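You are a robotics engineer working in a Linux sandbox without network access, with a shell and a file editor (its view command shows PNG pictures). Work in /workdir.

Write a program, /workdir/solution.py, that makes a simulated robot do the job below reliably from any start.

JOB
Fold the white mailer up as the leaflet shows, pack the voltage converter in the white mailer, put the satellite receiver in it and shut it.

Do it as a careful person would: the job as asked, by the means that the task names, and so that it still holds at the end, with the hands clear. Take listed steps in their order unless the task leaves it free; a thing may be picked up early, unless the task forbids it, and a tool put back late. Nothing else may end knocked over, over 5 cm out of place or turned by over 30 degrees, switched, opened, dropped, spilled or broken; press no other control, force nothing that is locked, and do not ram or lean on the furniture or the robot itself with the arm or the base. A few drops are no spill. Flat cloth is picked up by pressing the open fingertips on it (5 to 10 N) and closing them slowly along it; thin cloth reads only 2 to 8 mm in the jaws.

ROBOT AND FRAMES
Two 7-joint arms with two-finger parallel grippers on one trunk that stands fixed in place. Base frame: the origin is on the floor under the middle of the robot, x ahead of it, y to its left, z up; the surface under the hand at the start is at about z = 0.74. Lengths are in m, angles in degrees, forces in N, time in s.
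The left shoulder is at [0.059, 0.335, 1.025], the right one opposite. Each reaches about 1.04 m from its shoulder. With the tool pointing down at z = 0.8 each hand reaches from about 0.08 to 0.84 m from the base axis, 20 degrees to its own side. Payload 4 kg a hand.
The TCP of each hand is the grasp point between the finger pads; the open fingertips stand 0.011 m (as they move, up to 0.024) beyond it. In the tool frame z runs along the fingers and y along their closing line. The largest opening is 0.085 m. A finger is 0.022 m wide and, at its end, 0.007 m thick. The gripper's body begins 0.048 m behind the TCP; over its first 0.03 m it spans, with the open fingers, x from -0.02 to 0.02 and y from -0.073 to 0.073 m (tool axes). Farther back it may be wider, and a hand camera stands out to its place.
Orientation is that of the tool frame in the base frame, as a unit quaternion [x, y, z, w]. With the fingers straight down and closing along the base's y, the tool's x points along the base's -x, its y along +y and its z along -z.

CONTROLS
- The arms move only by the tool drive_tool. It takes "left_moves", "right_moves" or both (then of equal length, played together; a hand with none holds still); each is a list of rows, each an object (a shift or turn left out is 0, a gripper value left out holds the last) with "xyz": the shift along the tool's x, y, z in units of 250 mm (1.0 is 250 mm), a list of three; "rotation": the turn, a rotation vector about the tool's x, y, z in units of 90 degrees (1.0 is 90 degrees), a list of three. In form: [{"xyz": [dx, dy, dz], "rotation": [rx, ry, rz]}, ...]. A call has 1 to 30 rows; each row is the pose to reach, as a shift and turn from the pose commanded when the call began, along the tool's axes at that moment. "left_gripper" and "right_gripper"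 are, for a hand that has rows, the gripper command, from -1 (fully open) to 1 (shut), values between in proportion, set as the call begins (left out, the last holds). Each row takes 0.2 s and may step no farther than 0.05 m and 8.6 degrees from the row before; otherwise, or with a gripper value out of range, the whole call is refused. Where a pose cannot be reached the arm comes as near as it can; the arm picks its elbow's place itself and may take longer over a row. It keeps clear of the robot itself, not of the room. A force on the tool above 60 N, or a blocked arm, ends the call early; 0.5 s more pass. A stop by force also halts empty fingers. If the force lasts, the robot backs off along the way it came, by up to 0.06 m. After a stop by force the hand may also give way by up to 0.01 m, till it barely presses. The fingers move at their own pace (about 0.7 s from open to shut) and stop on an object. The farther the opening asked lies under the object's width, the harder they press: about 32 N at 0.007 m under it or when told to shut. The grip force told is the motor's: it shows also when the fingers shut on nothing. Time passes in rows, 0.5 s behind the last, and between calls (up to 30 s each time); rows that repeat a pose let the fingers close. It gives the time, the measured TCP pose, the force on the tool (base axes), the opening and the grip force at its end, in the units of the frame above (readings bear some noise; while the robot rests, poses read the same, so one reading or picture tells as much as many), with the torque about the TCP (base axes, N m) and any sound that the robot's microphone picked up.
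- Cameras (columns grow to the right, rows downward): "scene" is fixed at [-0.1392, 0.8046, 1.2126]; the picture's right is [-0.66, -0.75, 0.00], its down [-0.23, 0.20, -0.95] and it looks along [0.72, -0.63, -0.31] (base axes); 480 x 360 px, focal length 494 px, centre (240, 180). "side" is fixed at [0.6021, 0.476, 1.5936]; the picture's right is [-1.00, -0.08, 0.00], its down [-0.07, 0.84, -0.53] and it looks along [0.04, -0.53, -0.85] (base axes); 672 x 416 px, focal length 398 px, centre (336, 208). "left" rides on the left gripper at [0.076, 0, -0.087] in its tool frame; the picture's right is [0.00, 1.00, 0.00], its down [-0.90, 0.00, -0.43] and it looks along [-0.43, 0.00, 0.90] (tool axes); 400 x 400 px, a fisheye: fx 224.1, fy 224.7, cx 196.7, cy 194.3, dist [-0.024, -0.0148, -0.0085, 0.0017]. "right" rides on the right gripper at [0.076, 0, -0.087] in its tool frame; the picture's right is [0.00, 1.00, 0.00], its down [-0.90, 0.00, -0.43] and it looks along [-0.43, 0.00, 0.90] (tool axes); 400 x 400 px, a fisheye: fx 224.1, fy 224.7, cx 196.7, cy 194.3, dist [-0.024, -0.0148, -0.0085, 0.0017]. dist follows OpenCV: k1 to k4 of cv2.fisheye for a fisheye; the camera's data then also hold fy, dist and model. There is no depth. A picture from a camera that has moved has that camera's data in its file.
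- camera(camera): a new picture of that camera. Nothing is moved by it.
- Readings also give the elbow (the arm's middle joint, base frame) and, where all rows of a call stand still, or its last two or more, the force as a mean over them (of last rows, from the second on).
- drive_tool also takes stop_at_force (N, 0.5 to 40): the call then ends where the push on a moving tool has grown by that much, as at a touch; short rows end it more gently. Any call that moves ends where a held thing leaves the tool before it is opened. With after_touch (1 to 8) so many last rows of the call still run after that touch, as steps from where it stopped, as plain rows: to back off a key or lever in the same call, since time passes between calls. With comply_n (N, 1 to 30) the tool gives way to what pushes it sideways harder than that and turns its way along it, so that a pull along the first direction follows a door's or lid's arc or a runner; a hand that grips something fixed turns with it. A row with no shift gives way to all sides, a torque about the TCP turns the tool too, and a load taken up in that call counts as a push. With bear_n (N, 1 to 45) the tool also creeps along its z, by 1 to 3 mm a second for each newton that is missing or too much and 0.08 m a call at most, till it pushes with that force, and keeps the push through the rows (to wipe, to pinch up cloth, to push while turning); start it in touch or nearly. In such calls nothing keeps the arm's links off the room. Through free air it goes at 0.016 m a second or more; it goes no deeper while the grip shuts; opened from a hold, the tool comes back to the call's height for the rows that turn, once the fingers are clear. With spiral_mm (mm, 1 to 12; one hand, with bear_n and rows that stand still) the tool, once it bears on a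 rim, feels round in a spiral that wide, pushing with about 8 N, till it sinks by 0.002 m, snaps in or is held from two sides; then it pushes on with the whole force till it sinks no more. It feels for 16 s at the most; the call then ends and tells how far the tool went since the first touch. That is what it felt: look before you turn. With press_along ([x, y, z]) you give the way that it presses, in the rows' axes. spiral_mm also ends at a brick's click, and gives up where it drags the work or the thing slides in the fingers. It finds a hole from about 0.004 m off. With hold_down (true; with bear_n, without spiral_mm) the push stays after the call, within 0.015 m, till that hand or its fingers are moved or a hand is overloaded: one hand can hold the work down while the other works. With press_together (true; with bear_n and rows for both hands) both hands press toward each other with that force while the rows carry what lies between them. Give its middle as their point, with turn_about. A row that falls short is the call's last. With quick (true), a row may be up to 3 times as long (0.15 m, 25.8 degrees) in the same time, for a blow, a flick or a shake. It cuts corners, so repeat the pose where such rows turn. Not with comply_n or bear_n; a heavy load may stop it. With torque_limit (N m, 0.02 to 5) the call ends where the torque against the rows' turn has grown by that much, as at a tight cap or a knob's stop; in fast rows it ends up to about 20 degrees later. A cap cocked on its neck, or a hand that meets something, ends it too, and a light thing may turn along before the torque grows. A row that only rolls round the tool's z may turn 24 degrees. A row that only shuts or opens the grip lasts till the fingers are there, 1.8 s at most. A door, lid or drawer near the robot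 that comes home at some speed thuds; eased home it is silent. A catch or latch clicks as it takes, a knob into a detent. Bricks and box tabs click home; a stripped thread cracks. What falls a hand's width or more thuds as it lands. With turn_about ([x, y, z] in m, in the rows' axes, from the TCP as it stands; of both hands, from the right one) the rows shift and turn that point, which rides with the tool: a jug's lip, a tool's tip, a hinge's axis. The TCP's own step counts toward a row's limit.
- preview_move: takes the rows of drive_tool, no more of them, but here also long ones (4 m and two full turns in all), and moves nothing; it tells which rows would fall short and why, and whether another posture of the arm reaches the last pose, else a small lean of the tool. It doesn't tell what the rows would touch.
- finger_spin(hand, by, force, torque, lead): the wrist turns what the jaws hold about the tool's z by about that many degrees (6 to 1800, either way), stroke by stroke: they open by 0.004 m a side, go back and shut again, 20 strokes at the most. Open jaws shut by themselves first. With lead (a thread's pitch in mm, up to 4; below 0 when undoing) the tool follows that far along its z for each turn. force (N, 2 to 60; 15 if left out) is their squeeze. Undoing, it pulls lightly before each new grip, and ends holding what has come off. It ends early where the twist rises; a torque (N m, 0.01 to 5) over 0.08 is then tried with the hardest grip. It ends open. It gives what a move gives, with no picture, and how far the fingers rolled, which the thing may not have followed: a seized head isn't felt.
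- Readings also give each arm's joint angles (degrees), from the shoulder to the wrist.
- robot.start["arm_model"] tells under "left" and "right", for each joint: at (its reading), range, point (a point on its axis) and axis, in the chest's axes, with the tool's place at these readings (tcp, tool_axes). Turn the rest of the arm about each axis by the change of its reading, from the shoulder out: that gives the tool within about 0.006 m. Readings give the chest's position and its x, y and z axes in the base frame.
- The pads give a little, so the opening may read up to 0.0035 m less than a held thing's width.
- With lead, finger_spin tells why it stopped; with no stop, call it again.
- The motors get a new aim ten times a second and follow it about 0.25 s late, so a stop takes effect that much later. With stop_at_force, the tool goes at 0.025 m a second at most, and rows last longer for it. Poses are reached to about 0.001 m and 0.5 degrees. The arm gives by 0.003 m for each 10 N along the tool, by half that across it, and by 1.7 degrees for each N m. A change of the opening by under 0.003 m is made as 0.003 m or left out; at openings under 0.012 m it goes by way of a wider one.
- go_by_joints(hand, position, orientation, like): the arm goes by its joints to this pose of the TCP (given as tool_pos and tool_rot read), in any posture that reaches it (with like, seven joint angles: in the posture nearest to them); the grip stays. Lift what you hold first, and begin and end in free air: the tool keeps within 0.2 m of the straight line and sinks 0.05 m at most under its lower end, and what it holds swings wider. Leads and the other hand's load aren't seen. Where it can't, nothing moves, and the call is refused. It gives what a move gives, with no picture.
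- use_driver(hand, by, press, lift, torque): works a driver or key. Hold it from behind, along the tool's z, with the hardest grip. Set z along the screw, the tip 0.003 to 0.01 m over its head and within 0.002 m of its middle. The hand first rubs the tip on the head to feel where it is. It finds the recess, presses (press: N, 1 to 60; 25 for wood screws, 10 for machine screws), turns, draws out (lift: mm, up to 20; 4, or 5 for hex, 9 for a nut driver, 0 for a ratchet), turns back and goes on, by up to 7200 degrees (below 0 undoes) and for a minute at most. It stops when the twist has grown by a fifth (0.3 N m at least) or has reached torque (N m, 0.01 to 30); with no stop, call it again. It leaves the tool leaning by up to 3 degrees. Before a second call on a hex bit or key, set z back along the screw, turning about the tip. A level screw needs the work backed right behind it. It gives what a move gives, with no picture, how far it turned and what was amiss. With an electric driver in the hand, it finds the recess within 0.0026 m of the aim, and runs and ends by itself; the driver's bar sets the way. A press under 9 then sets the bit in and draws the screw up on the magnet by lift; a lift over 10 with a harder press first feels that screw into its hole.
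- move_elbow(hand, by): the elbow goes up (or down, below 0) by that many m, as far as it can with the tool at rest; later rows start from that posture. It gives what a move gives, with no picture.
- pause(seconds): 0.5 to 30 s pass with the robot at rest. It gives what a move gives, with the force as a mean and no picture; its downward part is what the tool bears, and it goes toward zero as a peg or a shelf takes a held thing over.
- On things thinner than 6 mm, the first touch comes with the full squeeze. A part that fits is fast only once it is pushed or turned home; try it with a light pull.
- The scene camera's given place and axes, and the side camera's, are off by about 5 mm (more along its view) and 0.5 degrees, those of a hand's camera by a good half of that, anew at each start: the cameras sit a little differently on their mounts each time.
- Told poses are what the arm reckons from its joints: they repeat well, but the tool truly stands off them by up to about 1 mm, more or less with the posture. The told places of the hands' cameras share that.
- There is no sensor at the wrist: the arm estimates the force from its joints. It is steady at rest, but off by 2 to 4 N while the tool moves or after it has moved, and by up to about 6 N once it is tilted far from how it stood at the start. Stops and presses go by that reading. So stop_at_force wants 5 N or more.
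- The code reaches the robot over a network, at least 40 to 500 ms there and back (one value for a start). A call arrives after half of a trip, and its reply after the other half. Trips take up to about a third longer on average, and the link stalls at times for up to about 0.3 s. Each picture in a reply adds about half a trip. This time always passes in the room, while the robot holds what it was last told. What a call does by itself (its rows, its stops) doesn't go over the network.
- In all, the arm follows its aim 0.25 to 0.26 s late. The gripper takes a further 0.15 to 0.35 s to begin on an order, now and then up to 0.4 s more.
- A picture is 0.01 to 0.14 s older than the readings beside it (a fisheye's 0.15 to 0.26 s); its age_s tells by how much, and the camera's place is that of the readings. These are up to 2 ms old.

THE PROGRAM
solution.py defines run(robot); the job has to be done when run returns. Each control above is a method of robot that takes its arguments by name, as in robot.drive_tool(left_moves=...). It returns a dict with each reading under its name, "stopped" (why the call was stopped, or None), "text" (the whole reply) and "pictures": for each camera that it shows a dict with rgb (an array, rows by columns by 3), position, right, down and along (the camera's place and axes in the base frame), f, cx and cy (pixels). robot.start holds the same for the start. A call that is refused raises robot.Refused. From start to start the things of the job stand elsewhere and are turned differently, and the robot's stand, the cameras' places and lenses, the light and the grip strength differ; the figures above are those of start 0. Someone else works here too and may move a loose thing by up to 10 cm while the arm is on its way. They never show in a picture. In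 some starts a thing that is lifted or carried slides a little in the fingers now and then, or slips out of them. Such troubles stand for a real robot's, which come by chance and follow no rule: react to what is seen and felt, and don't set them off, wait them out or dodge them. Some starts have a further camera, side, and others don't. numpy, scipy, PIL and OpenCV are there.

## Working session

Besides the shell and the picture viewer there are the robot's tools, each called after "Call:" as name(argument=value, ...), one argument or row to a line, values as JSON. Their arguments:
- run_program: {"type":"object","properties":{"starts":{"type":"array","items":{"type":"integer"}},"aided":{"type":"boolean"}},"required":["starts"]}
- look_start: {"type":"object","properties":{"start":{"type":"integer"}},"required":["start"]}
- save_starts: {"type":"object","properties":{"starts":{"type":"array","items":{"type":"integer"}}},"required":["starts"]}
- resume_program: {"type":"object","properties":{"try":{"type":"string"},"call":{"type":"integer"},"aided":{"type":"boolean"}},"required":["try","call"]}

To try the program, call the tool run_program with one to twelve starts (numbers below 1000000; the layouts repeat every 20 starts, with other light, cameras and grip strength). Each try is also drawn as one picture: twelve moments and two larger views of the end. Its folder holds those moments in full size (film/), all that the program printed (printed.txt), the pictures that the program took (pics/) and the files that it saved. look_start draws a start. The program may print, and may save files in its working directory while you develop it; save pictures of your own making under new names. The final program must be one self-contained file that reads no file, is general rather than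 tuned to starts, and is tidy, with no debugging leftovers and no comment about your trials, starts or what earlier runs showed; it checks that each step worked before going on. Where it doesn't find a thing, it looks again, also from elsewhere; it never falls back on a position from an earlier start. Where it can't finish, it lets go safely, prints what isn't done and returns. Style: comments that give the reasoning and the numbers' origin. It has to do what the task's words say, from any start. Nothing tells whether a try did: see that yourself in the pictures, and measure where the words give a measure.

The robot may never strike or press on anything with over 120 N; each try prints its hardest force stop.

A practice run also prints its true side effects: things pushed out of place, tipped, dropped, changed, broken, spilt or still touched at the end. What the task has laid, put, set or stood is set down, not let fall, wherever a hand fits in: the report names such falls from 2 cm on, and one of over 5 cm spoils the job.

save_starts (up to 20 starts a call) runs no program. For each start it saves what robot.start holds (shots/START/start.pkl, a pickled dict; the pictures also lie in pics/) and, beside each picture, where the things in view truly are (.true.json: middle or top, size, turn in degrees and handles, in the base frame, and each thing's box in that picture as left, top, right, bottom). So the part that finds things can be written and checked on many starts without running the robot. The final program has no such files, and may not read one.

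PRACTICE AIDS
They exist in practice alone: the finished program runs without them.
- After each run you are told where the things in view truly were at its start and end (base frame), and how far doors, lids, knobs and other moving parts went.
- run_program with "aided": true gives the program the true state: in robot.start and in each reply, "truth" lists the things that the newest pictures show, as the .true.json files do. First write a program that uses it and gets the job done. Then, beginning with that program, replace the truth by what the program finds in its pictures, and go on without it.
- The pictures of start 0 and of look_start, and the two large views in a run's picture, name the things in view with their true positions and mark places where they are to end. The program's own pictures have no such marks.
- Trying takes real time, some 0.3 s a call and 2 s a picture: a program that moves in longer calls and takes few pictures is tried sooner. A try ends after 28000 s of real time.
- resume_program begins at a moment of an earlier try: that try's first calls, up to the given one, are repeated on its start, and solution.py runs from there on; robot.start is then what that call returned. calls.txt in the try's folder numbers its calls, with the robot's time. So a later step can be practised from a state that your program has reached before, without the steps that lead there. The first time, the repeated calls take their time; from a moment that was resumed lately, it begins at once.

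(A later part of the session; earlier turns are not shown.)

```bash
cd /workdir && cat src/e_fold.py
```

```text
# -------------------------------------------------------------------------------- folding moves

def home(hand):
    """Clear of the upright lid and flap (220 mm), with the camera on the mailer."""
    return hand.at(100, 55, 245, roll=5)


def aside(hand):
    """Out of the other hand's way."""
    return hand.at(230, -20, 200, fwd=10, roll=30)


def before_lid(hand):
    """Over the box's front corner, from where the hand can go down without brushing the lid."""
    return hand.at(105, -50, 235, fwd=15)


def drag(rig, goal):
    """Slides the blank with a fingertip of each hand on its outer walls. Aimed 4 mm under the card's
    face, each presses with about 10 N; the pads hold the card better than the table does."""
    start = rig.box

    def at(hand, place, z):
        # Close to the robot the arm would double up, so there the wrist leans away instead.
        near = min(p.base([140 * hand.side, 0, 0])[0] for p in (start, goal)) < 0.39
        return hand.at(140, 0, z, 10, -15 if near else 10, yaw=-hand.side * wrap(place.yaw + 90),
                       tip=SHUT + [-11 if near else 11, -7.6, 0], place=place)  # the pad's lowest corner

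    for hand in rig.hands:
        hand.grip(0).fly(at(hand, start, 110), at(hand, start, 25))
    rig.play()
    n = 1 + int(max(np.linalg.norm(start.local(goal.origin)) / 12, abs(wrap(goal.yaw - start.yaw)) / 3))
    for hand in rig.hands:
        hand.plan([at(hand, start, 6)], 10).plan([at(hand, start, -1)], 3)
    rig.play()
    note(rig.left, 'drag')
    for hand in rig.hands:
        hand.plan([at(hand, start.toward(goal, k / n), -1) for k in range(1, n + 1)]).wait(1)
        hand.plan([at(hand, goal, 8)], 4).plan([at(hand, goal, 80)])
    rig.play()
    rig.box = goal


def press(hand, newtons, gap, stiffness=2.4):
    """From gap mm above a surface, sinks the aim till the arm's give makes this force. Arm and wrist
    together give 1 mm for 2.4 N; going 60 % of the way first keeps a stiffer posture from overshooting."""
    hand.lift(-gap, 10).lift(-0.6 * newtons / stiffness, 4).go()
    for _ in range(3):
        if hand.load > newtons - 4:
            return
        hand.lift(-min((newtons - hand.load) / stiffness, 9), 4).go()
    if hand.load < newtons - 10:
        raise Upset('nothing bears the hand')


def hold_flat(hand, u, v, out):
    """Pins the card to the table with the outer edge of the shut fingers. One spot has to keep the
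    blank from turning too, hence 45 N, which is still well short of the 60 that stop a call."""
    tip = SHUT + [0, -7.5, 0]
    hand.grip(0).fly(hand.at(u + 10, v, 90, out, tip=tip), hand.at(u, v, 25, out, tip=tip)).go()
    press(hand, 45, 25 - CARD)


def let_go(hand, z=90):
    """Takes a holding hand straight up, slowly while it still presses."""
    hand.lift(15, 8)
    hand.lift(z - hand.rig.box.local(hand.last[0])[2] + SHUT[2], 40)


def hook(hand, edge, normal, hinge_normal, radius, passes, repeats, **tool):
    """Starts a flat panel up, as no finger fits under it: a pad pushes against its edge and rises,
    taking it along by friction. The crease keeps enough of that for a fingertip to get behind.

    edge is the spot (u, v), radius mm from the hinge; both normals point outward. A pass is (height,
    push, more): the pad is aimed push mm into the edge, and more on the way up; the arm gives 1 mm
    sideways for 1.5 N. The last pass is repeated if the edge slips off. Gives where the edge was felt."""
    edge, normal, hinge_normal = (np.array([*q, 0.0]) for q in (edge, normal, hinge_normal))
    tip, raised = tool['tip'], 0
    sunk = -2.2 * Z  # the edge is only 3 mm high, so the tip has to slide on the table itself

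    def plan(points, step=40):
        return hand.plan([hand.at(*q, **tool) for q in points], step)

    def arc(z):
        r = radius - 0.7 * push
        inward = np.sqrt(r * r - raised ** 2) - np.sqrt(r * r - z * z)
        return edge - (push + more * min(z / 50, 1)) * normal - inward * hinge_normal + (z - raised) * Z

    hand.fly(hand.at(*edge + 7 * normal + 40 * Z, **tool)).go()
    for height, push, more in passes + passes[-1:] * repeats:
        plan([edge + 7 * normal + z * Z for z in (20, 10, 5, 2.5, 1, 0)] + [edge + 6 * normal + sunk] * 2)
        plan([edge - d * normal + sunk for d in [*np.arange(-4, push, 2), push]] + [edge - push * normal]).go()
        # How far the hand lags behind its aim tells the push, and the edge's place, better than the force does.
        aimed = -push
        for _ in range(3):
            lag = (hand.where(tip) - edge) @ normal - aimed
            if abs(lag - push) < 1.2:
                break
            aimed -= push - lag
            plan([edge + aimed * normal + sunk, edge + aimed * normal]).go()
        else:
            raise Upset('no edge was felt')
        note(hand, f'hook lag={lag:.1f} aimed={aimed:.1f}', tip)
        edge = edge + (aimed + lag) * normal
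        rise = [*np.arange(raised + 1, raised + 10), *np.arange(raised + 10, 30, 2),
                *np.arange(max(30, raised + 10), height, 4), height]  # slowest where the grip is newest
        plan([arc(z) for z in rise]).go()
        lag = (hand.where(tip) - arc(height)) @ hinge_normal
        note(hand, f'hooktop lag={lag:.1f}', tip)
        low = arc(0.32 * height)  # about where the crease holds the panel, so that it does not snap down
        plan([arc(0.78 * height), arc(0.53 * height), low, low + (push + more + 7) * normal], 15)
        if lag > 1.2 and height == passes[-1][0]:  # the edge still pushed back at the top
            break
        raised = 0.04 * radius
    return edge


def front_wall(rig):
    """Hooks the front wall up, then pushes it over to 140 degrees with the inner face of the near finger.
    The other finger, wide open, stays over the floor."""
    hand, u, length, hinge = rig.right, 30, 60.5, -54
    tool = dict(fwd=3, roll=90, tip=fingertip(85, -1))
    angle, rig.angles['front'] = rig.angles.get('front', 0), 68  # where it springs back to

    def behind(a, back=0, up=0):
        if a < 90:  # the pad's face bears on the wall's rim; past upright, its tip on the wall's face
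            return hand.at(u, hinge - (length - 3.5) * cosd(a) - back, length * sind(a) - 12 + up, **tool)
        r = length - 12
        return hand.at(u, hinge + 1 - r * cosd(a) - 1.5 * sind(a), 2.5 + r * sind(a) - 1.5 * cosd(a), **tool)

    start = max(14, angle - 6)
    hand.grip(85).fly(hand.at(u + 60, -125, 120, **tool))
    if angle < 12:
        hinge = hook(hand, (u, hinge - length), (0, -1), (0, -1), length, [(29, 8, 1.5)], 2, **tool)[1] + length
    else:
        hand.fly(behind(start, 13, 50)).go()
    hand.plan([behind(start, 13, 1.5)] + [behind(a) for a in [*range(start, 138, 6), 140]], 10).go()
    note(hand, 'front fold', tool['tip'])
    hand.plan([behind(a) for a in range(140, 60, -12)] + [hand.at(u, -95, z, **tool) for z in (50, 100)], 20).go()


def back_wall(rig, top):
    """Swings back wall and lid up to the angle top, by the far edge of the right wing, 150 mm from
    the hinge and slanting by 19 degrees. A push there loads the lid's crease with only 60 % of what
    it puts on the wall's, so the lid stays straight although its crease is the weaker."""
    hand, radius = rig.right, 150
    tool = dict(fwd=-3, roll=90, tip=fingertip(85, 1))
    angle, rig.angles['back'] = rig.angles.get('back', 0), 0.55 * top - 13  # where it springs back to

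    def at(a, r, drop):
        return hand.at(114, 54 + r * cosd(a), r * sind(a) - drop, **tool)

    def behind(a):
        return at(a, radius - 0.5, 14) if a < 90 else at(a, radius - 14, 0)

    start = max(8, angle - 6)
    hand.grip(85)
    if angle < 12:
        hand.fly(hand.at(130, 150, 130, yaw=-19, **tool))
        passes = [(56, 4.5, 0), (98, 4, -0.5)]  # after the first, the edge lies higher on the pad
        hook(hand, (108, 204.5), (sind(19), cosd(19)), (0, 1), radius + 0.5, passes, 1, yaw=-19, **tool)
    else:
        hand.fly(at(start, radius + 8, -70)).go()
    hand.plan([at(start, radius + 10, 14)], 20)
    hand.plan([behind(a) for a in [*range(start, top, 5), top]], 15).go()
    note(hand, 'back fold', tool['tip'])
    low = top / 2 - 12
    hand.plan([behind(a) for a in np.arange(top, low, -8)] + [at(low, radius, 14), at(low, radius, -56)], 25).go()


# (u, v, z, out, fwd) of the shut fingertips. They get behind an ear from outside and take it round on an
# arc of about 40 mm about its hinge, till it lies against its wall, which stands at some 65 degrees.
# At the back the wrist leans out and forward, to pass under the wing and before the lid.
EAR_PATHS = {
    'back': [(158, 75, 80, 18, 18), (160, 88, 40, 19, 18), (154, 97, 24, 22, 18), (142, 98, 20, 26, 18),
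             (141, 80, 21, 28, 18), (140, 70, 23, 28, 18), (136, 57, 27, 28, 17), (129, 45, 29, 28, 15),
             (120, 35, 30, 26, 12), (110, 28, 32, 23, 10), (99, 25, 34, 20, 8), (87, 27, 37, 17, 6),
             (75, 33, 39, 15, 4), (63, 42, 35, 15, 4), (54, 53, 29, 15, 4)],
    'front': [(130, -106, 80, 0, -6), (130, -106, 35, 0, -6), (131, -90, 32, 0, -5), (132, -75, 29, 0, -2),
              (131, -58, 28, 0, 2), (127, -45, 29, 0, 3), (120, -35, 30, 0, 4), (110, -28, 32, 0, 5),
              (99, -25, 34, 0, 6), (87, -27, 37, 2, 6), (76, -32, 39, 3, 6), (64, -41, 35, 4, 6), (55, -51, 30, 4, 6)],
}


def ear(hand, wall):
    """Overbends an ear and goes back the same way, till the ear rests at about a right angle."""
    keys = EAR_PATHS[wall]
    path = [hand.at(*key) for key in keys]
    hand.rig.angles.update({f'{hand.name} {wall} ear': 87, wall: 56})  # the last push opens the wall a little
    if wall == 'back':
        hand.fly(hand.at(165, 30, 170, 10, 10))
    hand.grip(0).fly(path[0]).go()
    hand.plan(path[1:4], 10).go()
    hand.plan(path[4:-4], 10).plan(path[-4:], 8).go()
    note(hand, 'ear top')
    u, v, _, out, fwd = keys[-6]
    hand.plan(path[-2:-7:-1] + [hand.at(u + 8, v, 90, out, fwd)], 20).go()


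def raise_side(hand):
    """Hooks a side's free edge up, between its tabs, then gets behind it and pushes it over the ears, so
    that the creases at the floor and at the wall's top both take a set. The side is 126 mm long, but as
    these creases bend, its edge swings on a radius of about 85."""
    width = 60
    tip = fingertip(width, -1)
    hand.grip(width).fly(hand.at(226, 0, 120, 4, tip=tip))
    hook(hand, (219, 0), (1, 0), (1, 0), 85, [(46.5, 5.5, 0)], 0, out=4, tip=tip + [0, 0, 0.5])

    def behind(a):  # the tip reaches 9 mm past the edge
        r, out = np.interp(a, [5, 20, 35, 70], [120, 113, 110, 108]), np.interp(a, [5, 30, 70], [8, 12, 15])
        return 93.4 + r * cosd(a) - 9 * sind(out), 1.5 + r * sind(a) - 9 * cosd(out), out, min(8, a / 7)

    def plan(keys, step):
        return hand.plan([hand.at(u, 0, z, out, fwd, tip=tip) for u, z, out, fwd in keys], step)

    over = [(110, 102, 17, 8), (95, 104, 20, 8), (78, 102, 23, 8), (62, 95, 25, 8), (53, 85, 25, 8)]
    plan([(226, 3, 8, 0)] + [behind(a) for a in [*range(5, 27, 3), *range(30, 71, 5)]], 12)
    plan(over, 8).go()
    note(hand, 'side over', tip)
    plan(over[::-1] + [(140, 92, 15, 8), (165, 88, 10, 8)], 12)
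    plan([(165, 135, 10, 8)], 25).go()


def hold_ears(hand):
    """The front and back wall lean outward, and a side wall only fits over their ears when they stand
    upright. So the open fingers come down on the two ears of the other side and press them down,
    closing as the ears' tips come together; that rights both walls and pins the mailer too."""
    def at(z, width, fwd=0, v=0, u=90):
        return hand.at(u, v, z, fwd=fwd, roll=90, tip=fingertip(width))

    hand.grip(85).fly(at(100, 85, v=2)).go()
    hand.plan([at(70, 85, v=2), at(62, 85, v=2), at(57, 85, v=2)], 15).go()
    for width, z in ((60, 57), (40, 55)):
        hand.grip(width).plan([at(z, width)] * 2).go()
    hand.grip(20).plan([at(51, 20, 4, 2), at(48, 20, 8, 4, 88), at(45, 20, 10, 5, 88), at(43, 20, 10, 5, 88)]).go()
    note(hand, 'ears', fingertip(20))


def roll_side(hand):
    """The inner finger rolls the side over the ears and takes its edge down into the box, on an arc about
    the wall's top. Then the fingers stand astride the doubled wall. Keys are (u, z, out) of that finger."""
    def plan(keys, width, step=40):
        return hand.plan([hand.at(u, 0, z, out, 8, tip=fingertip(width, 1)) for u, z, out in keys], step)

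    hand.grip(50)
    if hand.rig.angles[hand.name + ' inner'] < 20:
        plan([(190, 135, 5), (190, 78, 5)], 50, 20)
        plan([(170, 80, 5), (150, 88, 5), (125, 100, 5), (105, 105, 10),
              (85, 105, 17), (66, 99, 25), (55, 86, 30)], 50, 8)
    else:  # a side that has been rolled before hangs lower
        plan([(160, 135, 5), (140, 95, 20)], 50, 20)
        plan([(112, 74, 30), (75, 72, 30)], 50, 8)
    plan([(52, 74, 30), (51, 62, 24), (49, 48, 14), (48, 34, 0)], 50, 6).go()
    note(hand, 'rolled', fingertip(50, 1))
    hand.grip(35)
    plan([(62, 26, 0)] * 3, 35).go()


def squeeze_side(hand):
    """Closes the fingers in steps, the outer one staying at the outer wall's face, till outer wall, ear
    and inner wall lie together: three layers, 9.6 mm. The tabs scrape over the floor meanwhile; if they
    stick, easing the grip and shutting it again works them along."""
    steps = [(24, 24), (19, 17), (16, 10), (13, 0)]  # the opening expected, and the one ordered
    for _ in range(12):
        for width, order in steps:
            hand.grip(order).plan([hand.at(95.5, 0, 21, fwd=8, tip=fingertip(width, -1))] * 3).go()
        note(hand, 'squeeze', fingertip(hand.width, -1))
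        if hand.width < 7:
            raise Upset('the side wall is not between the fingers')
        if hand.width < 12:
            return
        steps = [(hand.width + 4, hand.width + 4), (hand.width - 3, 0)]
    raise Upset('the inner wall does not come up to the outer one')


def latch_side(hand):
    """Pushes the inner wall down till its two tabs click into the floor, which takes up to 40 N. The hand
    leans by 45 degrees along the wall, so the palm bears on the wall's top (with the tips at z = 26) while
    the fingers keep the tabs over their slots. A full squeeze can push the tabs past the slots and a light
    one can leave them short, so several are tried."""
    rig = hand.rig

    def at(v, z, fwd=45):
        return hand.at(WALL, v, z, fwd=fwd)

    hand.grip(16).plan([at(0, 22, 8)] * 3 + [at(10, 27, 20), at(25, 33, 35), at(37, 36)], 10).go()
    if hand is rig.right:
        # Held only by its ears, the mailer may turn as the fingers slide along the wall: follow that turn.
        box = fit_place([rig.view(rig.left)], rig.box, rig.angles)[0]
        turn = np.clip(wrap(box.yaw - rig.box.yaw), 0, 7)
        note(None, f'skew {turn:.1f} {_err(box)}')
        rig.box = rig.box.shifted(WALL, 20, turn).shifted(-WALL, -20)
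    for order in (6, 0, 7.5, 4.5):
        # For a light squeeze the palm goes down first, so that the tabs drop in as they pass the slots.
        hand.plan([at(37, 36), at(37, 27), at(37, 12 if order else 27)], 5).go()
        hand.grip(order).wait(4).plan([at(37, 26)], 1).go()
        note(hand, f'shut {order} clicks={rig.clicks}')
        hand.plan([at(37, 12)], 3).go()
        for _ in range(5):
            limit = 34 if rig.clicks >= 2 else 51  # N; enough to seat them, or just short of the force stop
            if hand.load > limit - 2:
                break
            hand.lift(-min((limit - hand.load) / 2.2, 6), 2).go()
        hand.wait(3).plan([at(37, 22)], 5).go()
        note(hand, f'eased clicks={rig.clicks}')
        if rig.clicks >= 2:
            break
        hand.grip(16).plan([at(37, 26)] * 3)
    hand.go()
    hand.grip(25).plan([at(37, 26)] * 2 + [at(35, 36), at(25, 38, 35)], 12)
    hand.plan([at(5, 70, 30), at(-5, 90, 20)], 25).go()


def seat_side(hand):
    """Presses the top of a latched wall level, with the shut fingertips over the inner wall."""
    hand.grip(0).plan([hand.at(88, 0, 85, fwd=10)] * 2 + [hand.at(88, 0, 80, fwd=10)], 20)
    press(hand, 33, 15, 1.8)  # the wall gives too
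    note(hand, 'seated')
    hand.plan([hand.at(88, 0, 70, fwd=10)], 8)


def take_wall(hand, goal, depth, v=-10, z=42, fwd=22):
    """Pinches a finished side wall, slides the box to goal and presses it depth mm into the arm's give.
    The hand comes in from the front, leaning forward, to stay clear of the lid and its wing."""
    rig = hand.rig
    hand.grip(35).fly(before_lid(hand), hand.at(WALL, -40, 125, fwd=22)).go()
    hand.plan([hand.at(WALL, -22, 74, fwd=22)], 30)
    if hand.feel(hand.at(WALL, -14, 50, fwd=22)):
        raise Upset('a finger came down on the wall')
    hand.plan([hand.at(WALL, v, z, fwd=fwd)], 20).go()
    hand.grip(0).wait(1).go()
    if not 7 < hand.width < 12:
        raise Upset('the wall is not between the fingers')
    hand.plan([hand.at(WALL, v, z, fwd=fwd, place=rig.box.toward(goal, k / 4)) for k in range(1, 5)], 15)
    rig.box = goal
    hand.lift(-depth, 3).go()
    note(hand, 'pinch')


def leave_wall(hand, depth):
    hand.lift(depth, 4).go()
    hand.grip(28).wait(3).plan([hand.at(WALL, -20, 68, fwd=22), hand.at(WALL, -40, 125, fwd=22)], 30).go()
    hand.fly(before_lid(hand))


# (u, v, z, out, fwd, roll) of the shut fingertips: from behind a wing of the upright lid, on an arc of about
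# 40 mm about its hinge (u = 82, v = 54), till the wing lies on the lid. It then rests at a right angle.
WING_PATH = [(180, -10, 160, 10, 10, 30), (172, 78, 130, 14, 0, 15), (124, 78, 110, 28, 0), (120, 66.5, 106, 30, 0),
             (121.5, 51.5, 106, 30, 3), (116.6, 35, 106, 30, 6), (104.5, 22, 106, 28, 10), (91, 16, 106, 25, 15),
             (72, 16, 108, 20, 22), (54.5, 25.5, 110, 15, 28), (46.5, 36.5, 110, 12, 30), (44.5, 44, 110, 12, 30),
             (44, 49, 110, 12, 30)]


def wing(hand):
    path = [hand.at(*key) for key in WING_PATH]
    hand.rig.angles[hand.name + ' wing'] = 94
    hand.grip(0).fly(path[0]).go()
    hand.plan(path[1:3], 30).go()
    hand.plan(path[3:], 8).wait(4).go()
    note(hand, 'wing top')
    hand.plan(path[-2:-7:-1] + [hand.at(110, -5, 125, 25, 15), hand.at(130, -30, 150, 15, 15)], 15).go()


def on_flap(lid, flap, r):
    """(v, z) on the tuck flap's outer face, r mm from its hinge, with lid and flap at these angles.
    The lid is 104.5 mm long and hinges at v = 54, z = 62.5; the flap is 54.5 mm long."""
    a = lid + flap
    return (54 - 104.5 * sind(lid) - r * sind(a) + 1.5 * cosd(a),
            62.5 + 104.5 * cosd(lid) + r * cosd(a) + 1.5 * sind(a))


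def tuck_flap(rig):
    """Bends the flap on the upright lid. A push from behind would only shut the lid, so the fingertips bear
    down on the flap's rim, along the lid, and draw it forward by friction; each retry bears harder."""
    hand = rig.right
    lean, start = rig.angles.get('lid', 0), rig.angles.get('flap', 0)
    rig.angles['flap'] = 54  # where it springs back to from 110
    v, z = on_flap(lean, start, 54.5)
    deeper = 3.5 + 2 * rig.tries
    hand.grip(0).fly(hand.at(110, -30, 240, 10, 10), hand.at(0, 40, 250, 10, 10)).go()
    hand.plan([hand.at(0, v + 1, z + 5, 10, 10)], 15).plan([hand.at(0, v, z - deeper, 10, 10)], 2)
    for lid, flap in ((3, 8), (6, 17), (5, 30), (4, 50), (3, 70), (2, 90), (0, 110)):  # the lid gives a little
        v, z = on_flap(lean + lid, flap, 54.5)
        if flap > start:
            hand.plan([hand.at(0, v, z - deeper * (flap < 60), 10, 15 if flap < 100 else 25)], 6)
    hand.go()
    note(hand, 'flap')
    hand.plan([hand.at(0, -25, 170, 10, 20), hand.at(0, -25, 220, 10, 20)], 15).go()


def shut_lid(rig):
    """The left hand stands behind the box as a stop. The right hand's near finger curls the flap to 119
    degrees, so that its rim passes inside the front wall, and draws the lid down to 70, where the flap is
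    in. Then the far finger presses the lid home."""
    hand, stop = rig.right, rig.left
    lid, flap = rig.angles['lid'], rig.angles['flap'] + 6

    def behind(u, v, z):
        return stop.at(u, v, z, 50, -15, 180, 20)

    def front_finger(lid, flap, above=0, fwd=0):
        v, z = on_flap(lid, flap, 30)
        return hand.at(0, v, z + above, fwd=fwd + np.interp(lid, [30, 70], [-15, 24]), roll=90, tip=fingertip(40, -1))

    def rear_finger(lid, fwd, width=55, r=64):
        return hand.at(0, 54 - r * sind(lid) + 1.5 * cosd(lid), 62.5 + r * cosd(lid) + 1.5 * sind(lid),
                       fwd=fwd, roll=90, tip=fingertip(width, 1))

    stop.grip(0).fly(stop.at(190, 0, 140, 25, 10, 60), behind(150, 110, 90), behind(60, 95, 55))
    hand.grip(40).fly(hand.at(60, -10, 250, roll=60), front_finger(lid, flap, 40, 12)).go()
    stop.plan([behind(10, 73, 35)], 25).plan([behind(10, 66.3, 35)], 3)  # half a finger's width off the wall
    hand.plan([front_finger(lid, flap, 5)], 10).wait(3)
    hand.plan([front_finger(lid, a) for a in (30, 60, 90, 116) if a > flap], 8)
    hand.plan([front_finger(a, 119) for a in (15, 30, 45, 60, 65, 70) if a > lid], 8).go()
    note(hand, 'tucked')
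    rig.angles.update(lid=91, flap=88)
    hand.grip(55).plan([rear_finger(70, 24, 40), rear_finger(72, 18), rear_finger(74, 12)])
    hand.plan([rear_finger(80, 0), rear_finger(85, -5), rear_finger(97, -5)], 4).go()  # 97: some 15 N on it
    note(hand, 'lid down')
    hand.lift(100)
    stop.plan([behind(20, 85, 45), behind(150, 110, 110)], 30).go()
    stop.fly(stop.at(190, 0, 160, 25, 10, 60))
```

```bash
cd /workdir && cat src/g_job.py; cat /tmp/p.py; cat rs.py; cat lg.sh
```

```text
# ------------------------------------------------------------------------- looking and making room

# Joint angles of a posture with the elbow up and in, which leaves each wrist room to lean all ways.
POSTURES = {'left': [-10, 10, -30, 110, 15, 45, 135], 'right': [20, 10, -25, 100, 30, 50, 100]}

# Free table that the steps need, as (half width in u, v from, v to): the blank's size plus a finger.
SIDES = (245, -60, 60)  # for the flat side walls
LID = (150, -60, 295)  # for the flat lid and flap
FRONT = (150, -140, 0)  # for the flat front wall
UPRIGHT = (150, -110, 200)  # for the standing walls, the leaning lid and a hand behind it

# Base y of the box for each hand's work, so that the hand that leans outward keeps its reach.
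FOR_LEFT, FOR_RIGHT, FOR_BOTH = 0.03, 0.14, 0.02


def overview(hand, place=None):
    return hand.at(170, 50, 290, fwd=28, roll=20, place=place)


def side_view(hand):
    return hand.at(130, 90, 230, out=25, roll=90)


def look(rig):
    """Finds the mailer anew with both cameras, adding views from elsewhere while few of its edges show.
    One short side (108 mm) and a bit make a sure fit. If it has moved, looks again from over it."""
    for _ in range(3):
        rig.views = []
        for vantage in (home, side_view, overview):
            for hand in rig.hands:
                hand.fly(vantage(hand))
            rig.play()
            rig.views += [rig.view(hand) for hand in rig.hands]
            box, support = find_place(rig.views, rig.box, rig.angles)
            note(None, f'look {support:.0f} {_err(box)} before')
            if support > 130:
                break
        if support < 70:
            break
        steady, rig.box = box.near(rig.box, 15, 6), box
        if steady:
            for hand in rig.hands:
                hand.fly(home(hand))
            rig.play()
            return
    raise Upset('the mailer is not to be seen')


def glance(rig, hand):
    """Makes sure, with the free hand's camera, that the mailer did not move before it was held. One view is
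    good to about 4 mm. Where the holding arm hides too much, one more full look has to do."""
    box, support = fit_place([rig.view(hand)], rig.box, rig.angles)
    note(None, f'glance {support:.0f} {_err(box)} before')
    if support > 40 and box.near(rig.box, 10, 5):
        if not box.near(rig.box, 4, 2.5):
            rig.box = box
    elif support > 40 or rig.tries == 0:
        raise Upset('the mailer has moved')


def judge(rig, *options):
    """Notes which of these settings of the hinges the last look shows, and gives its number."""
    best = likeliest(rig.views, rig.box, rig.angles, options)
    rig.angles.update(best)
    return options.index(best)


def bring(rig, *room):
    """Slides the mailer, while its side walls lie flat, to where there is this room around it.
    The fingers slip on the card a little, so they aim a tenth farther."""
    goal = rig.ground.spot(*room)
    for _ in range(4):
        if rig.box.near(goal, 14, 3):
            return
        drag(rig, rig.box.toward(goal, 1.1))
        look(rig)
        note(None, f'goal {goal.x:.3f} {goal.y:.3f}')
    if not rig.box.near(goal, 40, 8):
        raise Upset('the mailer does not slide along')


def station(rig, y):
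    return Place(rig.ground.spot(UPRIGHT).x, y, -90)


def shift(rig, hand, y):
    """Slides the box by a finished side wall, unless it is near enough to this station. Tells whether it did."""
    if rig.box.near(station(rig, y), 20, 4):
        return False
    take_wall(hand, station(rig, y), 0)
    leave_wall(hand, 0)
    look(rig)
    return True


# --------------------------------------------------------------------- the steps and their checks

def find_mailer(rig):
    """Searches the table in front of the robot for the flat blank, from elsewhere at each retry."""
    spot = SQUARE.shifted(*[(0, 0), (0, 110), (-80, 40), (80, 40)][rig.tries % 4])
    for hand in rig.hands:
        hand.go_like(overview(hand, spot), POSTURES[hand.name])
    views = [rig.view(hand) for hand in rig.hands]
    for hand in rig.hands:
        hand.fly(hand.at(150, 10, 290, roll=5, place=spot))
    rig.play()
    views += [rig.view(hand) for hand in rig.hands]
    box, support = fit_place(views, rough_place(views, spot, {}, 250, range(-180, 180, 6)), {})
    note(None, f'survey {support:.0f} {_err(box)}')
    if support < 120:
        raise Upset('the mailer is not to be seen')
    rig.box, rig.ground = box, Ground(views, box)


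def calibrate(rig):
    """The hand cameras' stated places are off by some 3 mm, too much for a card's edge; the blank
    serves as the target to measure them by. A good fit misses its edges by under 0.5 mm."""
    bring(rig, SIDES, LID, FRONT)
    views = []
    for key in ((130, -10, 200, 0, 0, 170), (150, 60, 170, 0, 0, 90), (150, -20, 200, 0, 10, 10)):
        for hand in rig.hands:
            hand.fly(hand.at(*key))
        rig.play()
        views += [rig.view(hand) for hand in rig.hands]
    box, mounts, spread = fit_mounts(views, find_place(views[-2:], rig.box, {})[0], rig.mounts)
    note(None, f'calibrated {spread:.2f} {_err(box)}')
    if spread > 0.9:
        raise Upset('the pictures of the mailer do not agree')
    rig.box, rig.mounts = box, mounts


def fold_front(rig):
    bring(rig, SIDES, LID, FRONT)
    hold_flat(rig.left, 25, 30, 35)
    glance(rig, rig.right)
    front_wall(rig)
    let_go(rig.left)


def fold_back(rig, top, hold):
    """Done twice: first with the holding hand near the hinge, up to 100 degrees; then all the way, with
    that hand on the left side wall, where the lid passes it."""
    bring(rig, SIDES, LID)
    hold_flat(rig.left, *hold)
    glance(rig, rig.right)
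    back_wall(rig, top)
    let_go(rig.left)


def stands(rig, wall, least):
    judge(rig, *[{wall: angle} for angle in range(0, 88, 3)])
    return rig.angles[wall] >= least


def fold_ears(rig, hand):
    holder = rig.other(hand)
    bring(rig, SIDES, UPRIGHT)
    # The right hand has to hold steeply, since its own ears already stand.
    hold_flat(holder, *((20, 0, 35) if holder is rig.left else (40, 0, 10)))
    glance(rig, hand)
    for wall in ('back', 'front'):
        if not rig.angles.get(f'{hand.name} {wall} ear'):
            ear(hand, wall)
    let_go(holder, 110)


def are_folded(rig, *names):
    return all([judge(rig, {name: 0}, {name: 90}) for name in names])


def side_states(hand):
    """A side wall flat; sprung back from being raised, rolled, or squeezed a little or fully; and locked.
    The right one is locked first, and from then on holds the front and back wall upright."""
    states = [{f'{hand.name} {part}': angle for part, angle in zip(('outer', 'top', 'inner'), angles)}
              for angles in ((0, 0, 0), (46, 22, 5), (46, 48, 9), (48, 48, 36), (50, 52, 59), (90, 90, 90))]
    if hand.name == 'right':
        for state, walls in zip(states, (58, 58, 66, 66, 66, 90)):
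            state.update(front=walls, back=walls)
    return states


def fold_side(rig, hand):
    """Takes a side wall from whatever state it is in to locked. For the right one the other hand holds
    the floor and then the ears; for the left one it holds the finished right wall."""
    holder, (flat, raised, *_, locked) = rig.other(hand), side_states(hand)
    outer = rig.angles.get(hand.name + ' outer', 0)
    if outer < 90:
        rig.clicks = 0
    if hand is rig.left:
        take_wall(holder, station(rig, FOR_LEFT), 8, 0, 30, 10)
    elif outer == 0:
        bring(rig, SIDES, UPRIGHT)
        hold_flat(holder, 40, 0, 10)
    glance(rig, hand)
    if outer == 0:
        rig.angles.update(raised)
        raise_side(hand)
        if hand is rig.right:
            let_go(holder, 110)
            look(rig)
        else:
            hand.fly(home(hand)).go()
            rig.views = [rig.view(hand)]
        if judge(rig, flat, raised) == 0:
            raise Upset('the side wall stayed flat')
    if hand is rig.right:
        hold_ears(holder)
    hand.fly(hand.at(190, 0, 170, 5, 8)).go()
    if outer < 90:
        roll_side(hand)
        rig.angles.update(locked)
    else:  # it stands doubled, but its tabs were not heard: straddle it and press again
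        hand.grip(35).fly(hand.at(80, -20, 125, fwd=8)).go()
        hand.plan([hand.at(80, 0, 75, fwd=8), hand.at(80, 0, 26, fwd=8)], 15).go()
    squeeze_side(hand)
    latch_side(hand)
    if rig.clicks >= 2:
        seat_side(hand)
    hand.plan([hand.at(WALL, -30, 125, fwd=20)], 25).go()
    hand.fly(before_lid(hand)).go()
    if hand is rig.right:
        let_go(holder, 110)
    else:
        leave_wall(holder, 8)


def is_latched(rig, hand):
    """Both tabs were heard, and the wall stays up with the hands off it. If it has sprung back, the
    last look went by the wrong shape and is taken again."""
    states = side_states(hand)
    locked = len(states) - 1
    if judge(rig, *states) != locked:
        look(rig)
    return judge(rig, *states) == locked and rig.clicks >= 2


def pack(rig, name):
    """The devices lie side by side, one in each half of the floor; the far half is filled first."""
    hand = rig.right
    if rig.tries == 0:
        rig.slot = min((-37, 36), key=lambda u: pattern(rig.views, rig.box, u) - 0.02 * (u < 0))

    def go_beside():
        hand.grip(85).fly(hand.at(230, -20, 240, roll=30)).go()

    go_beside()
    thing = find_device(hand, name)
    # The open hand needs 235 mm from the box's middle to pass the wing.
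    if shift(rig, rig.left, np.clip(thing.y + 0.235, FOR_LEFT, 0.16)):
        go_beside()
    pick(hand, name, thing)
    carry(hand, name)
    note(hand, 'carried ' + dev_err(name, Place(*hand.pose[0][:2], -90)))
    box, support = find_place([rig.view(rig.left)], rig.box, rig.angles)  # it may have been moved meanwhile
    note(None, f'left look {support:.0f} {_err(box)} before')
    if support > 60 and not box.near(rig.box, 4, 2.5):
        rig.box = box
    rig.left.fly(aside(rig.left)).go()
    lay_in(hand, name, rig.slot)
    hand.go_like(home(hand), [20, 30, -20, 85, 15, 65, 130])  # the elbow back up, as for folding


def is_packed(rig, name):
    """Its label is read inside the walls or, where they hide part of it, its half of the floor is not bare."""
    seen = [spot_devices(view, rig.box, 100, 21).get(name) for view in rig.views]
    inside = any((np.abs(rig.box.local(thing.origin)) < [70, 35, 1]).all() for thing in seen if thing)
    return inside or pattern(rig.views, rig.box, rig.slot) > 0.032


def fold_wing(rig, hand):
    holder = rig.other(hand)
    take_wall(holder, station(rig, FOR_LEFT if hand is rig.left else FOR_RIGHT), 6)
    hand.fly(home(hand)).go()
    glance(rig, hand)
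    wing(hand)
    hand.fly(aside(hand))
    leave_wall(holder, 6)


def fold_flap(rig):
    take_wall(rig.left, station(rig, FOR_RIGHT), 6)
    glance(rig, rig.right)
    tuck_flap(rig)
    rig.right.fly(aside(rig.right))
    leave_wall(rig.left, 6)


def is_bent(rig):
    judge(rig, *[dict(lid=lid, flap=flap) for lid in range(-1, 16, 2) for flap in (0, 25, 54)])
    return rig.angles['flap'] == 54


def shut(rig):
    if rig.angles['lid'] < 16:  # a lid that hangs lower bars the way to the side wall
        shift(rig, rig.left, FOR_BOTH)
    shut_lid(rig)


def is_shut(rig):
    ajar = [dict(lid=lid, flap=flap) for lid in range(0, 73, 8) for flap in (-40, 0, 30, 56, 90, 120)]
    return judge(rig, dict(lid=91, flap=88), *ajar) == 0


# ------------------------------------------------------------------------------------------ the job

def steps(rig):
    """(what, work, check), in the leaflet's order. A wall has to rest at 54 degrees or more for the
    fingers to get behind its ears, and at 24 for them to get behind the wing again."""
    left, right = rig.hands
    yield 'find the mailer', partial(find_mailer, rig), None
    yield 'measure it', partial(calibrate, rig), None
    yield 'fold up the front wall', partial(fold_front, rig), partial(stands, rig, 'front', 54)
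    yield 'raise the back wall', partial(fold_back, rig, 100, (20, -25, 35)), partial(stands, rig, 'back', 24)
    yield 'crease it', partial(fold_back, rig, 146, (190, -10, 20)), partial(stands, rig, 'back', 54)
    for hand in (right, left):
        ears = f'{hand.name} back ear', f'{hand.name} front ear'
        yield f'fold in the {hand.name} ears', partial(fold_ears, rig, hand), partial(are_folded, rig, *ears)
    for hand in (right, left):
        yield f'lock the {hand.name} side wall', partial(fold_side, rig, hand), partial(is_latched, rig, hand)
    for name in DEVICES:
        yield f'pack the {name}', partial(pack, rig, name), partial(is_packed, rig, name)
    for hand in (left, right):
        name = hand.name + ' wing'
        yield f'fold in the {name}', partial(fold_wing, rig, hand), partial(are_folded, rig, name)
    yield 'fold the tuck flap', partial(fold_flap, rig), partial(is_bent, rig)
    yield 'shut the lid', partial(shut, rig), partial(is_shut, rig)


def back_off(rig):
    """Sets down or lets go of what is held and takes the hands straight up, a holding one last."""
    rig.quick = False
    for hand in rig.hands:
        hand.queue = []
    for hand in sorted(rig.hands, key=lambda hand: hand.load):
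        carrying, hand.carrying = hand.carrying, False
        if carrying and hand.width > 40:  # the device is still between the fingers
            p, R = hand.aim
            hand.feel((p - Z * hand.where(fingertip(hand.width))[2] / 1000, R))
        if hand.width > 2 and hand.reading('grasp_force') > 5:
            hand.grip(min(hand.width + 10, 85)).wait(3).go()
        height = hand.where()[2]
        if height < 220:
            p, R = hand.lift(15, 8).last
            hand.plan([hand.in_reach((p + Z * (225 - height) / 1000, R))], 30).go()


def achieve(rig, work, done):
    """Does a step and looks at the result, up to four times."""
    trouble = 'it does not look right'
    for rig.tries in range(4):
        try:
            work()
            if not done:
                return
        except Upset as upset:
            trouble = upset
            note(None, f'UPSET {upset}'[:150])
            back_off(rig)
        if rig.ground:
            look(rig)
        if done and done():
            return
        note(None, 'RETRY')
    raise Upset(trouble)


def run(robot):
    rig = Rig(robot)
    to_do = list(steps(rig))
    try:
        while to_do:
            note(None, '== ' + to_do[0][0])
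            achieve(rig, *to_do[0][1:])
            del to_do[0]
        print('The mailer is folded, packed and shut.')
    except Upset as upset:
        with suppress(Upset):
            back_off(rig)
        print(f'Stopped: {upset}. Not done: ' + ', '.join(what for what, *_ in to_do) + '.')
def show(text,h,tip):
    T=DEV['truth']; a=[T['white mailer left '+k]['now'] for k in ('outer wall','wall top','inner wall')]
    c=folded(dict(zip(('left outer','left top','left inner'),a)))['left inner'][0][1]
    builtins.print(text, np.round(h.where(tip),1), h.reading('ft_force'), a, 'edge', np.round(c[[0,2]],1), _err(DEV['rig'].box))
def _run(robot):
    rig=Rig(robot); rig.box=Place(0.46,0.03,-90)
    h=rig.left; tip=fingertip(60,-1)+[0,0,0.5]
    edge=218.7; push=5.5; r=85-0.7*push
    def arc(z,off=0): return h.at(edge-push-(r-np.sqrt(r*r-z*z))+off,0,z,4,tip=tip)
    h.aim=arc(46.5)
    h.plan([arc(0.78*46.5),arc(0.53*46.5),arc(0.32*46.5),arc(0.32*46.5,12.5)],15)
    tip=fingertip(60,-1)
    def behind(a):
        r, out = np.interp(a, [5, 20, 35, 70], [120, 113, 110, 108]), np.interp(a, [5, 30, 70], [8, 12, 15])
        return 93.4 + r * cosd(a) - 9 * sind(out), 1.5 + r * sind(a) - 9 * cosd(out), out, min(8, a / 7)
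    h.plan([h.at(226,0,3,8,0,tip=tip)],12)
    for group in ((5,8),(11,14),(17,20),(23,26,30,35)):
        for u,z,out,fwd in [behind(a) for a in group]:
            h.plan([h.at(u,0,z,out,fwd,tip=tip)],12)
        h.go(); show(f'{u:.1f},{z:.1f}',h,tip)
# usage: python rs.py RUN N body.py  -> solution.py that resumes with the state after call N and runs body(rig)
import sys,pickle,subprocess,numpy as np
run,N,body=sys.argv[1],int(sys.argv[2]),sys.argv[3]
f=open(f'runs/{run}/trace.pkl','rb'); T=[]
try:
    while 1: T.append(pickle.load(f))
except EOFError: pass
t=next((t for t in T if t['n']>N),T[-1])
try: model=pickle.load(open(f'runs/{run}/model.pkl','rb'))
except Exception: model=pickle.load(open('shots/4/start.pkl','rb'))['arm_model']
s=f'''
def _run(robot):
    DEV['n']={N}
    robot.start.setdefault('arm_model',{model!r})
    rig=Rig(robot); rig.box=Place(*{tuple(map(float,t['box']))}); rig.angles={ {k:float(v) for k,v in t['angles'].items()} }
    for h,m,a in zip(rig.hands,{[m.tolist() for m in t['mounts']]},{[[a.tolist() for a in x] for x in t['aims']]}):
        rig.mounts[h]=np.array(m); h.aim=np.array(a[0]),np.array(a[1])
    body(rig)
'''
open('/tmp/extra.py','w').write(s+open(body).read()); subprocess.run(['./mk.sh','/tmp/extra.py'])
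#!/bin/bash
# lg.sh RUN pattern
grep -E "$2" /workdir/runs/$1/log.txt | sed -E 's/the commanded pose is now the measured one//; s/approached as far as the arm can//; s/ d=\(/ (/g' | cut -c1-${3:-170}
```

```bash
cd /workdir && for r in 090 091 092 093 094; do echo == $r; cat runs/${r}_start107/printed.txt | cut -c1-220 | head -20; done; ./lg.sh 089_start107 'side over|hook' 220 | tail -12; sed -n 165,175p runs/088_start107/calls.txt | cut -c1-400
```

```text
== 090
[202.9  -0.7  46.1] [-2.   5.   1.2] 61.199999999999996 [90.3  1.  29.9] [-2.3 -3.2 13.7] d=(0.3,-1.0,0.0) RWT=94 ROW=90 RIW=86 RFE=90 LIW=15 RBE=90 LWT=23 LOW=4 LBE=67 LFE=69
left inner wall 15.1 [-182.   -2.   29.]
left wall top 23.0 [-157.   -2.    7.]
left outer wall 3.8 [-124.   -2.    4.]
== 091
low [216.8  -0.7  14.9] [ 0.3  5.1 -0.9] [-0.0, 9.7, 4.1] edge [-217.2   16.5] d=(0.3,-0.7,0.2)
free [ 2.254e+02 -2.000e-01  1.520e+01] [ 1.2 -1.1 -0.9] [0.0, 7.7, 2.1] edge [-218.1   12.3] d=(0.3,-0.7,0.2)
226.0,3.0 [227.   -0.3   2.3] [-0.7 -0.6 -0.4] [0.0, 7.7, 2.1] edge [-218.1   12.3] d=(0.3,-0.7,0.2)
211.7,3.0 [217.   -0.8   3.2] [-1.1  5.  -0.6] [-0.0, 8.1, 2.2] edge [-218.    12.8] d=(0.2,-0.8,0.1)
209.5,9.1 [215.2  -0.6   9.5] [ 0.3  5.9 -0.2] [-0.0, 11.2, 4.9] edge [-216.6   18.9] d=(0.3,-0.7,0.2)
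207.0,15.0 [212.9  -0.5  16. ] [-1.2  7.2  0.7] [-0.0, 14.6, 8.0] edge [-214.3   25.5] d=(0.3,-0.7,0.2)
204.3,20.6 [ 2.102e+02 -1.000e-01  2.180e+01] [-0.6  6.8 -0.7] [-0.0, 17.7, 10.8] edge [-211.7   31.2] d=(0.3,-0.7,0.2)
198.0,31.3 [202.2   0.   31.5] [-0.6  3.4  0.6] [-0.0, 25.8, 16.2] edge [-203.4   43.2] d=(0.4,-0.7,0.2)
192.1,41.7 [194.8  -0.4  41.7] [0.7 1.3 0.1] [5.9, 28.9, 15.6] edge [-196.4   56.3] d=(0.4,-0.8,0.4)
181.6,55.8 [ 1.829e+02 -1.000e-01  5.590e+01] [ 0.   1.8 -1.3] [11.2, 34.7, 16.1] edge [-185.    69.4] d=(0.4,-0.8,0.4)
== 092
== 093
[211.8  -0.4   1.2] [-2.   7.7  2.7] [-0.0, 23.0, 1.2] edge [-213.4   27.9] d=(-0.4,1.0,0.2)
== 094
209.5,9.1 [215.3  -0.5   8.9] [0.7 6.2 0.6] [-0.0, 10.9, 4.9] edge [-216.7   18.6] d=(0.3,-0.7,0.2)
204.3,20.6 [210.2  -0.3  21.8] [0.9 5.4 1.8] [-0.0, 17.8, 10.8] edge [-211.6   31.3] d=(0.3,-0.8,0.3)
198.0,31.3 [2.017e+02 2.000e-01 3.230e+01] [ 0.2  3.  -0.3] [0.1, 25.9, 16.6] edge [-203.    43.8] d=(0.3,-0.7,0.3)
181.6,55.8 [183.8  -0.5  55.5] [-0.6  0.8 -0.5] [11.0, 33.3, 16.6] edge [-186.2   68.5] d=(0.4,-0.8,0.4)
[37/14] 59s hook lag=7.4 aimed=-8.0 R(29.9,-113.9,-0.3) F(0,-10,3) w85.5 o43 (-0.1,0.6,0.0) 
[38/14] 64s hooktop lag=8.3 R(31.5,-105.1,27.9) F(-0,-11,2) w85.5 o44 (0.2,2.1,0.6) FW=28
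[50/17] 93s hook lag=3.4 aimed=-4.5 R(107.1,203.7,1.5) F(0,6,3) w85.1 o43 (-0.2,-0.1,-0.1) 
[51/17] 100s hooktop lag=2.6 R(107.5,190.8,57.3) F(0,5,2) w85.1 o43 (-0.0,0.0,-0.1) BW=14 L=12 RLW=5
[52/17] 104s hook lag=3.8 aimed=-4.0 R(107.2,203.5,2.5) F(0,7,2) w85.5 o42 (0.1,0.0,-0.1) BW=1 L=0 RLW=2
[54/17] 112s hooktop lag=4.1 R(107.6,167.1,96.1) F(-0,6,6) w85.5 o42 (0.2,0.0,-0.1) BW=30 L=15 RLW=6
[112/29] 241s hook lag=4.9 aimed=-5.5 R(218.4,0.4,-0.6) F(7,3,3) w61.9 o41 (-0.2,0.2,-0.0) 
[113/29] 247s hooktop lag=2.5 R(200.8,0.4,47.0) F(4,2,1) w61.6 o41 (-0.2,0.2,-0.2) RIW=15 RWT=25 ROW=4
[115/29] 256s side over R(53.3,0.1,85.5) F(1,-0,5) w60.8 o41 (-0.3,0.4,-0.1) RIW=10 RWT=32 ROW=101 RFE=110 RBE=110
[163/35] 352s hook lag=5.2 aimed=-5.5 L(218.7,-0.2,-0.1) F(7,0,-0) w61.9 o15 (0.1,-1.0,-0.0) 
[164/35] 357s hooktop lag=3.5 L(202.0,-0.6,47.1) F(3,-0,2) w61.6 o14 (1.0,-0.7,0.3) LOW=4 LWT=22 LIW=15
[166/35] 366s side over L(53.7,-0.4,85.4) F(-0,1,0) w60.8 o15 (0.9,-0.3,0.3) LOW=90 LWT=50
165 342.0 s drive_tool
166 344.2 s drive_tool
167 344.4 s camera
168 346.6 s drive_tool
169 350.3 s drive_tool
170 356.1 s drive_tool
171 362.8 s drive_tool
172 364.6 s drive_tool
173 368.7 s drive_tool
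174 370.1 s drive_tool
175 370.4 s camera
```

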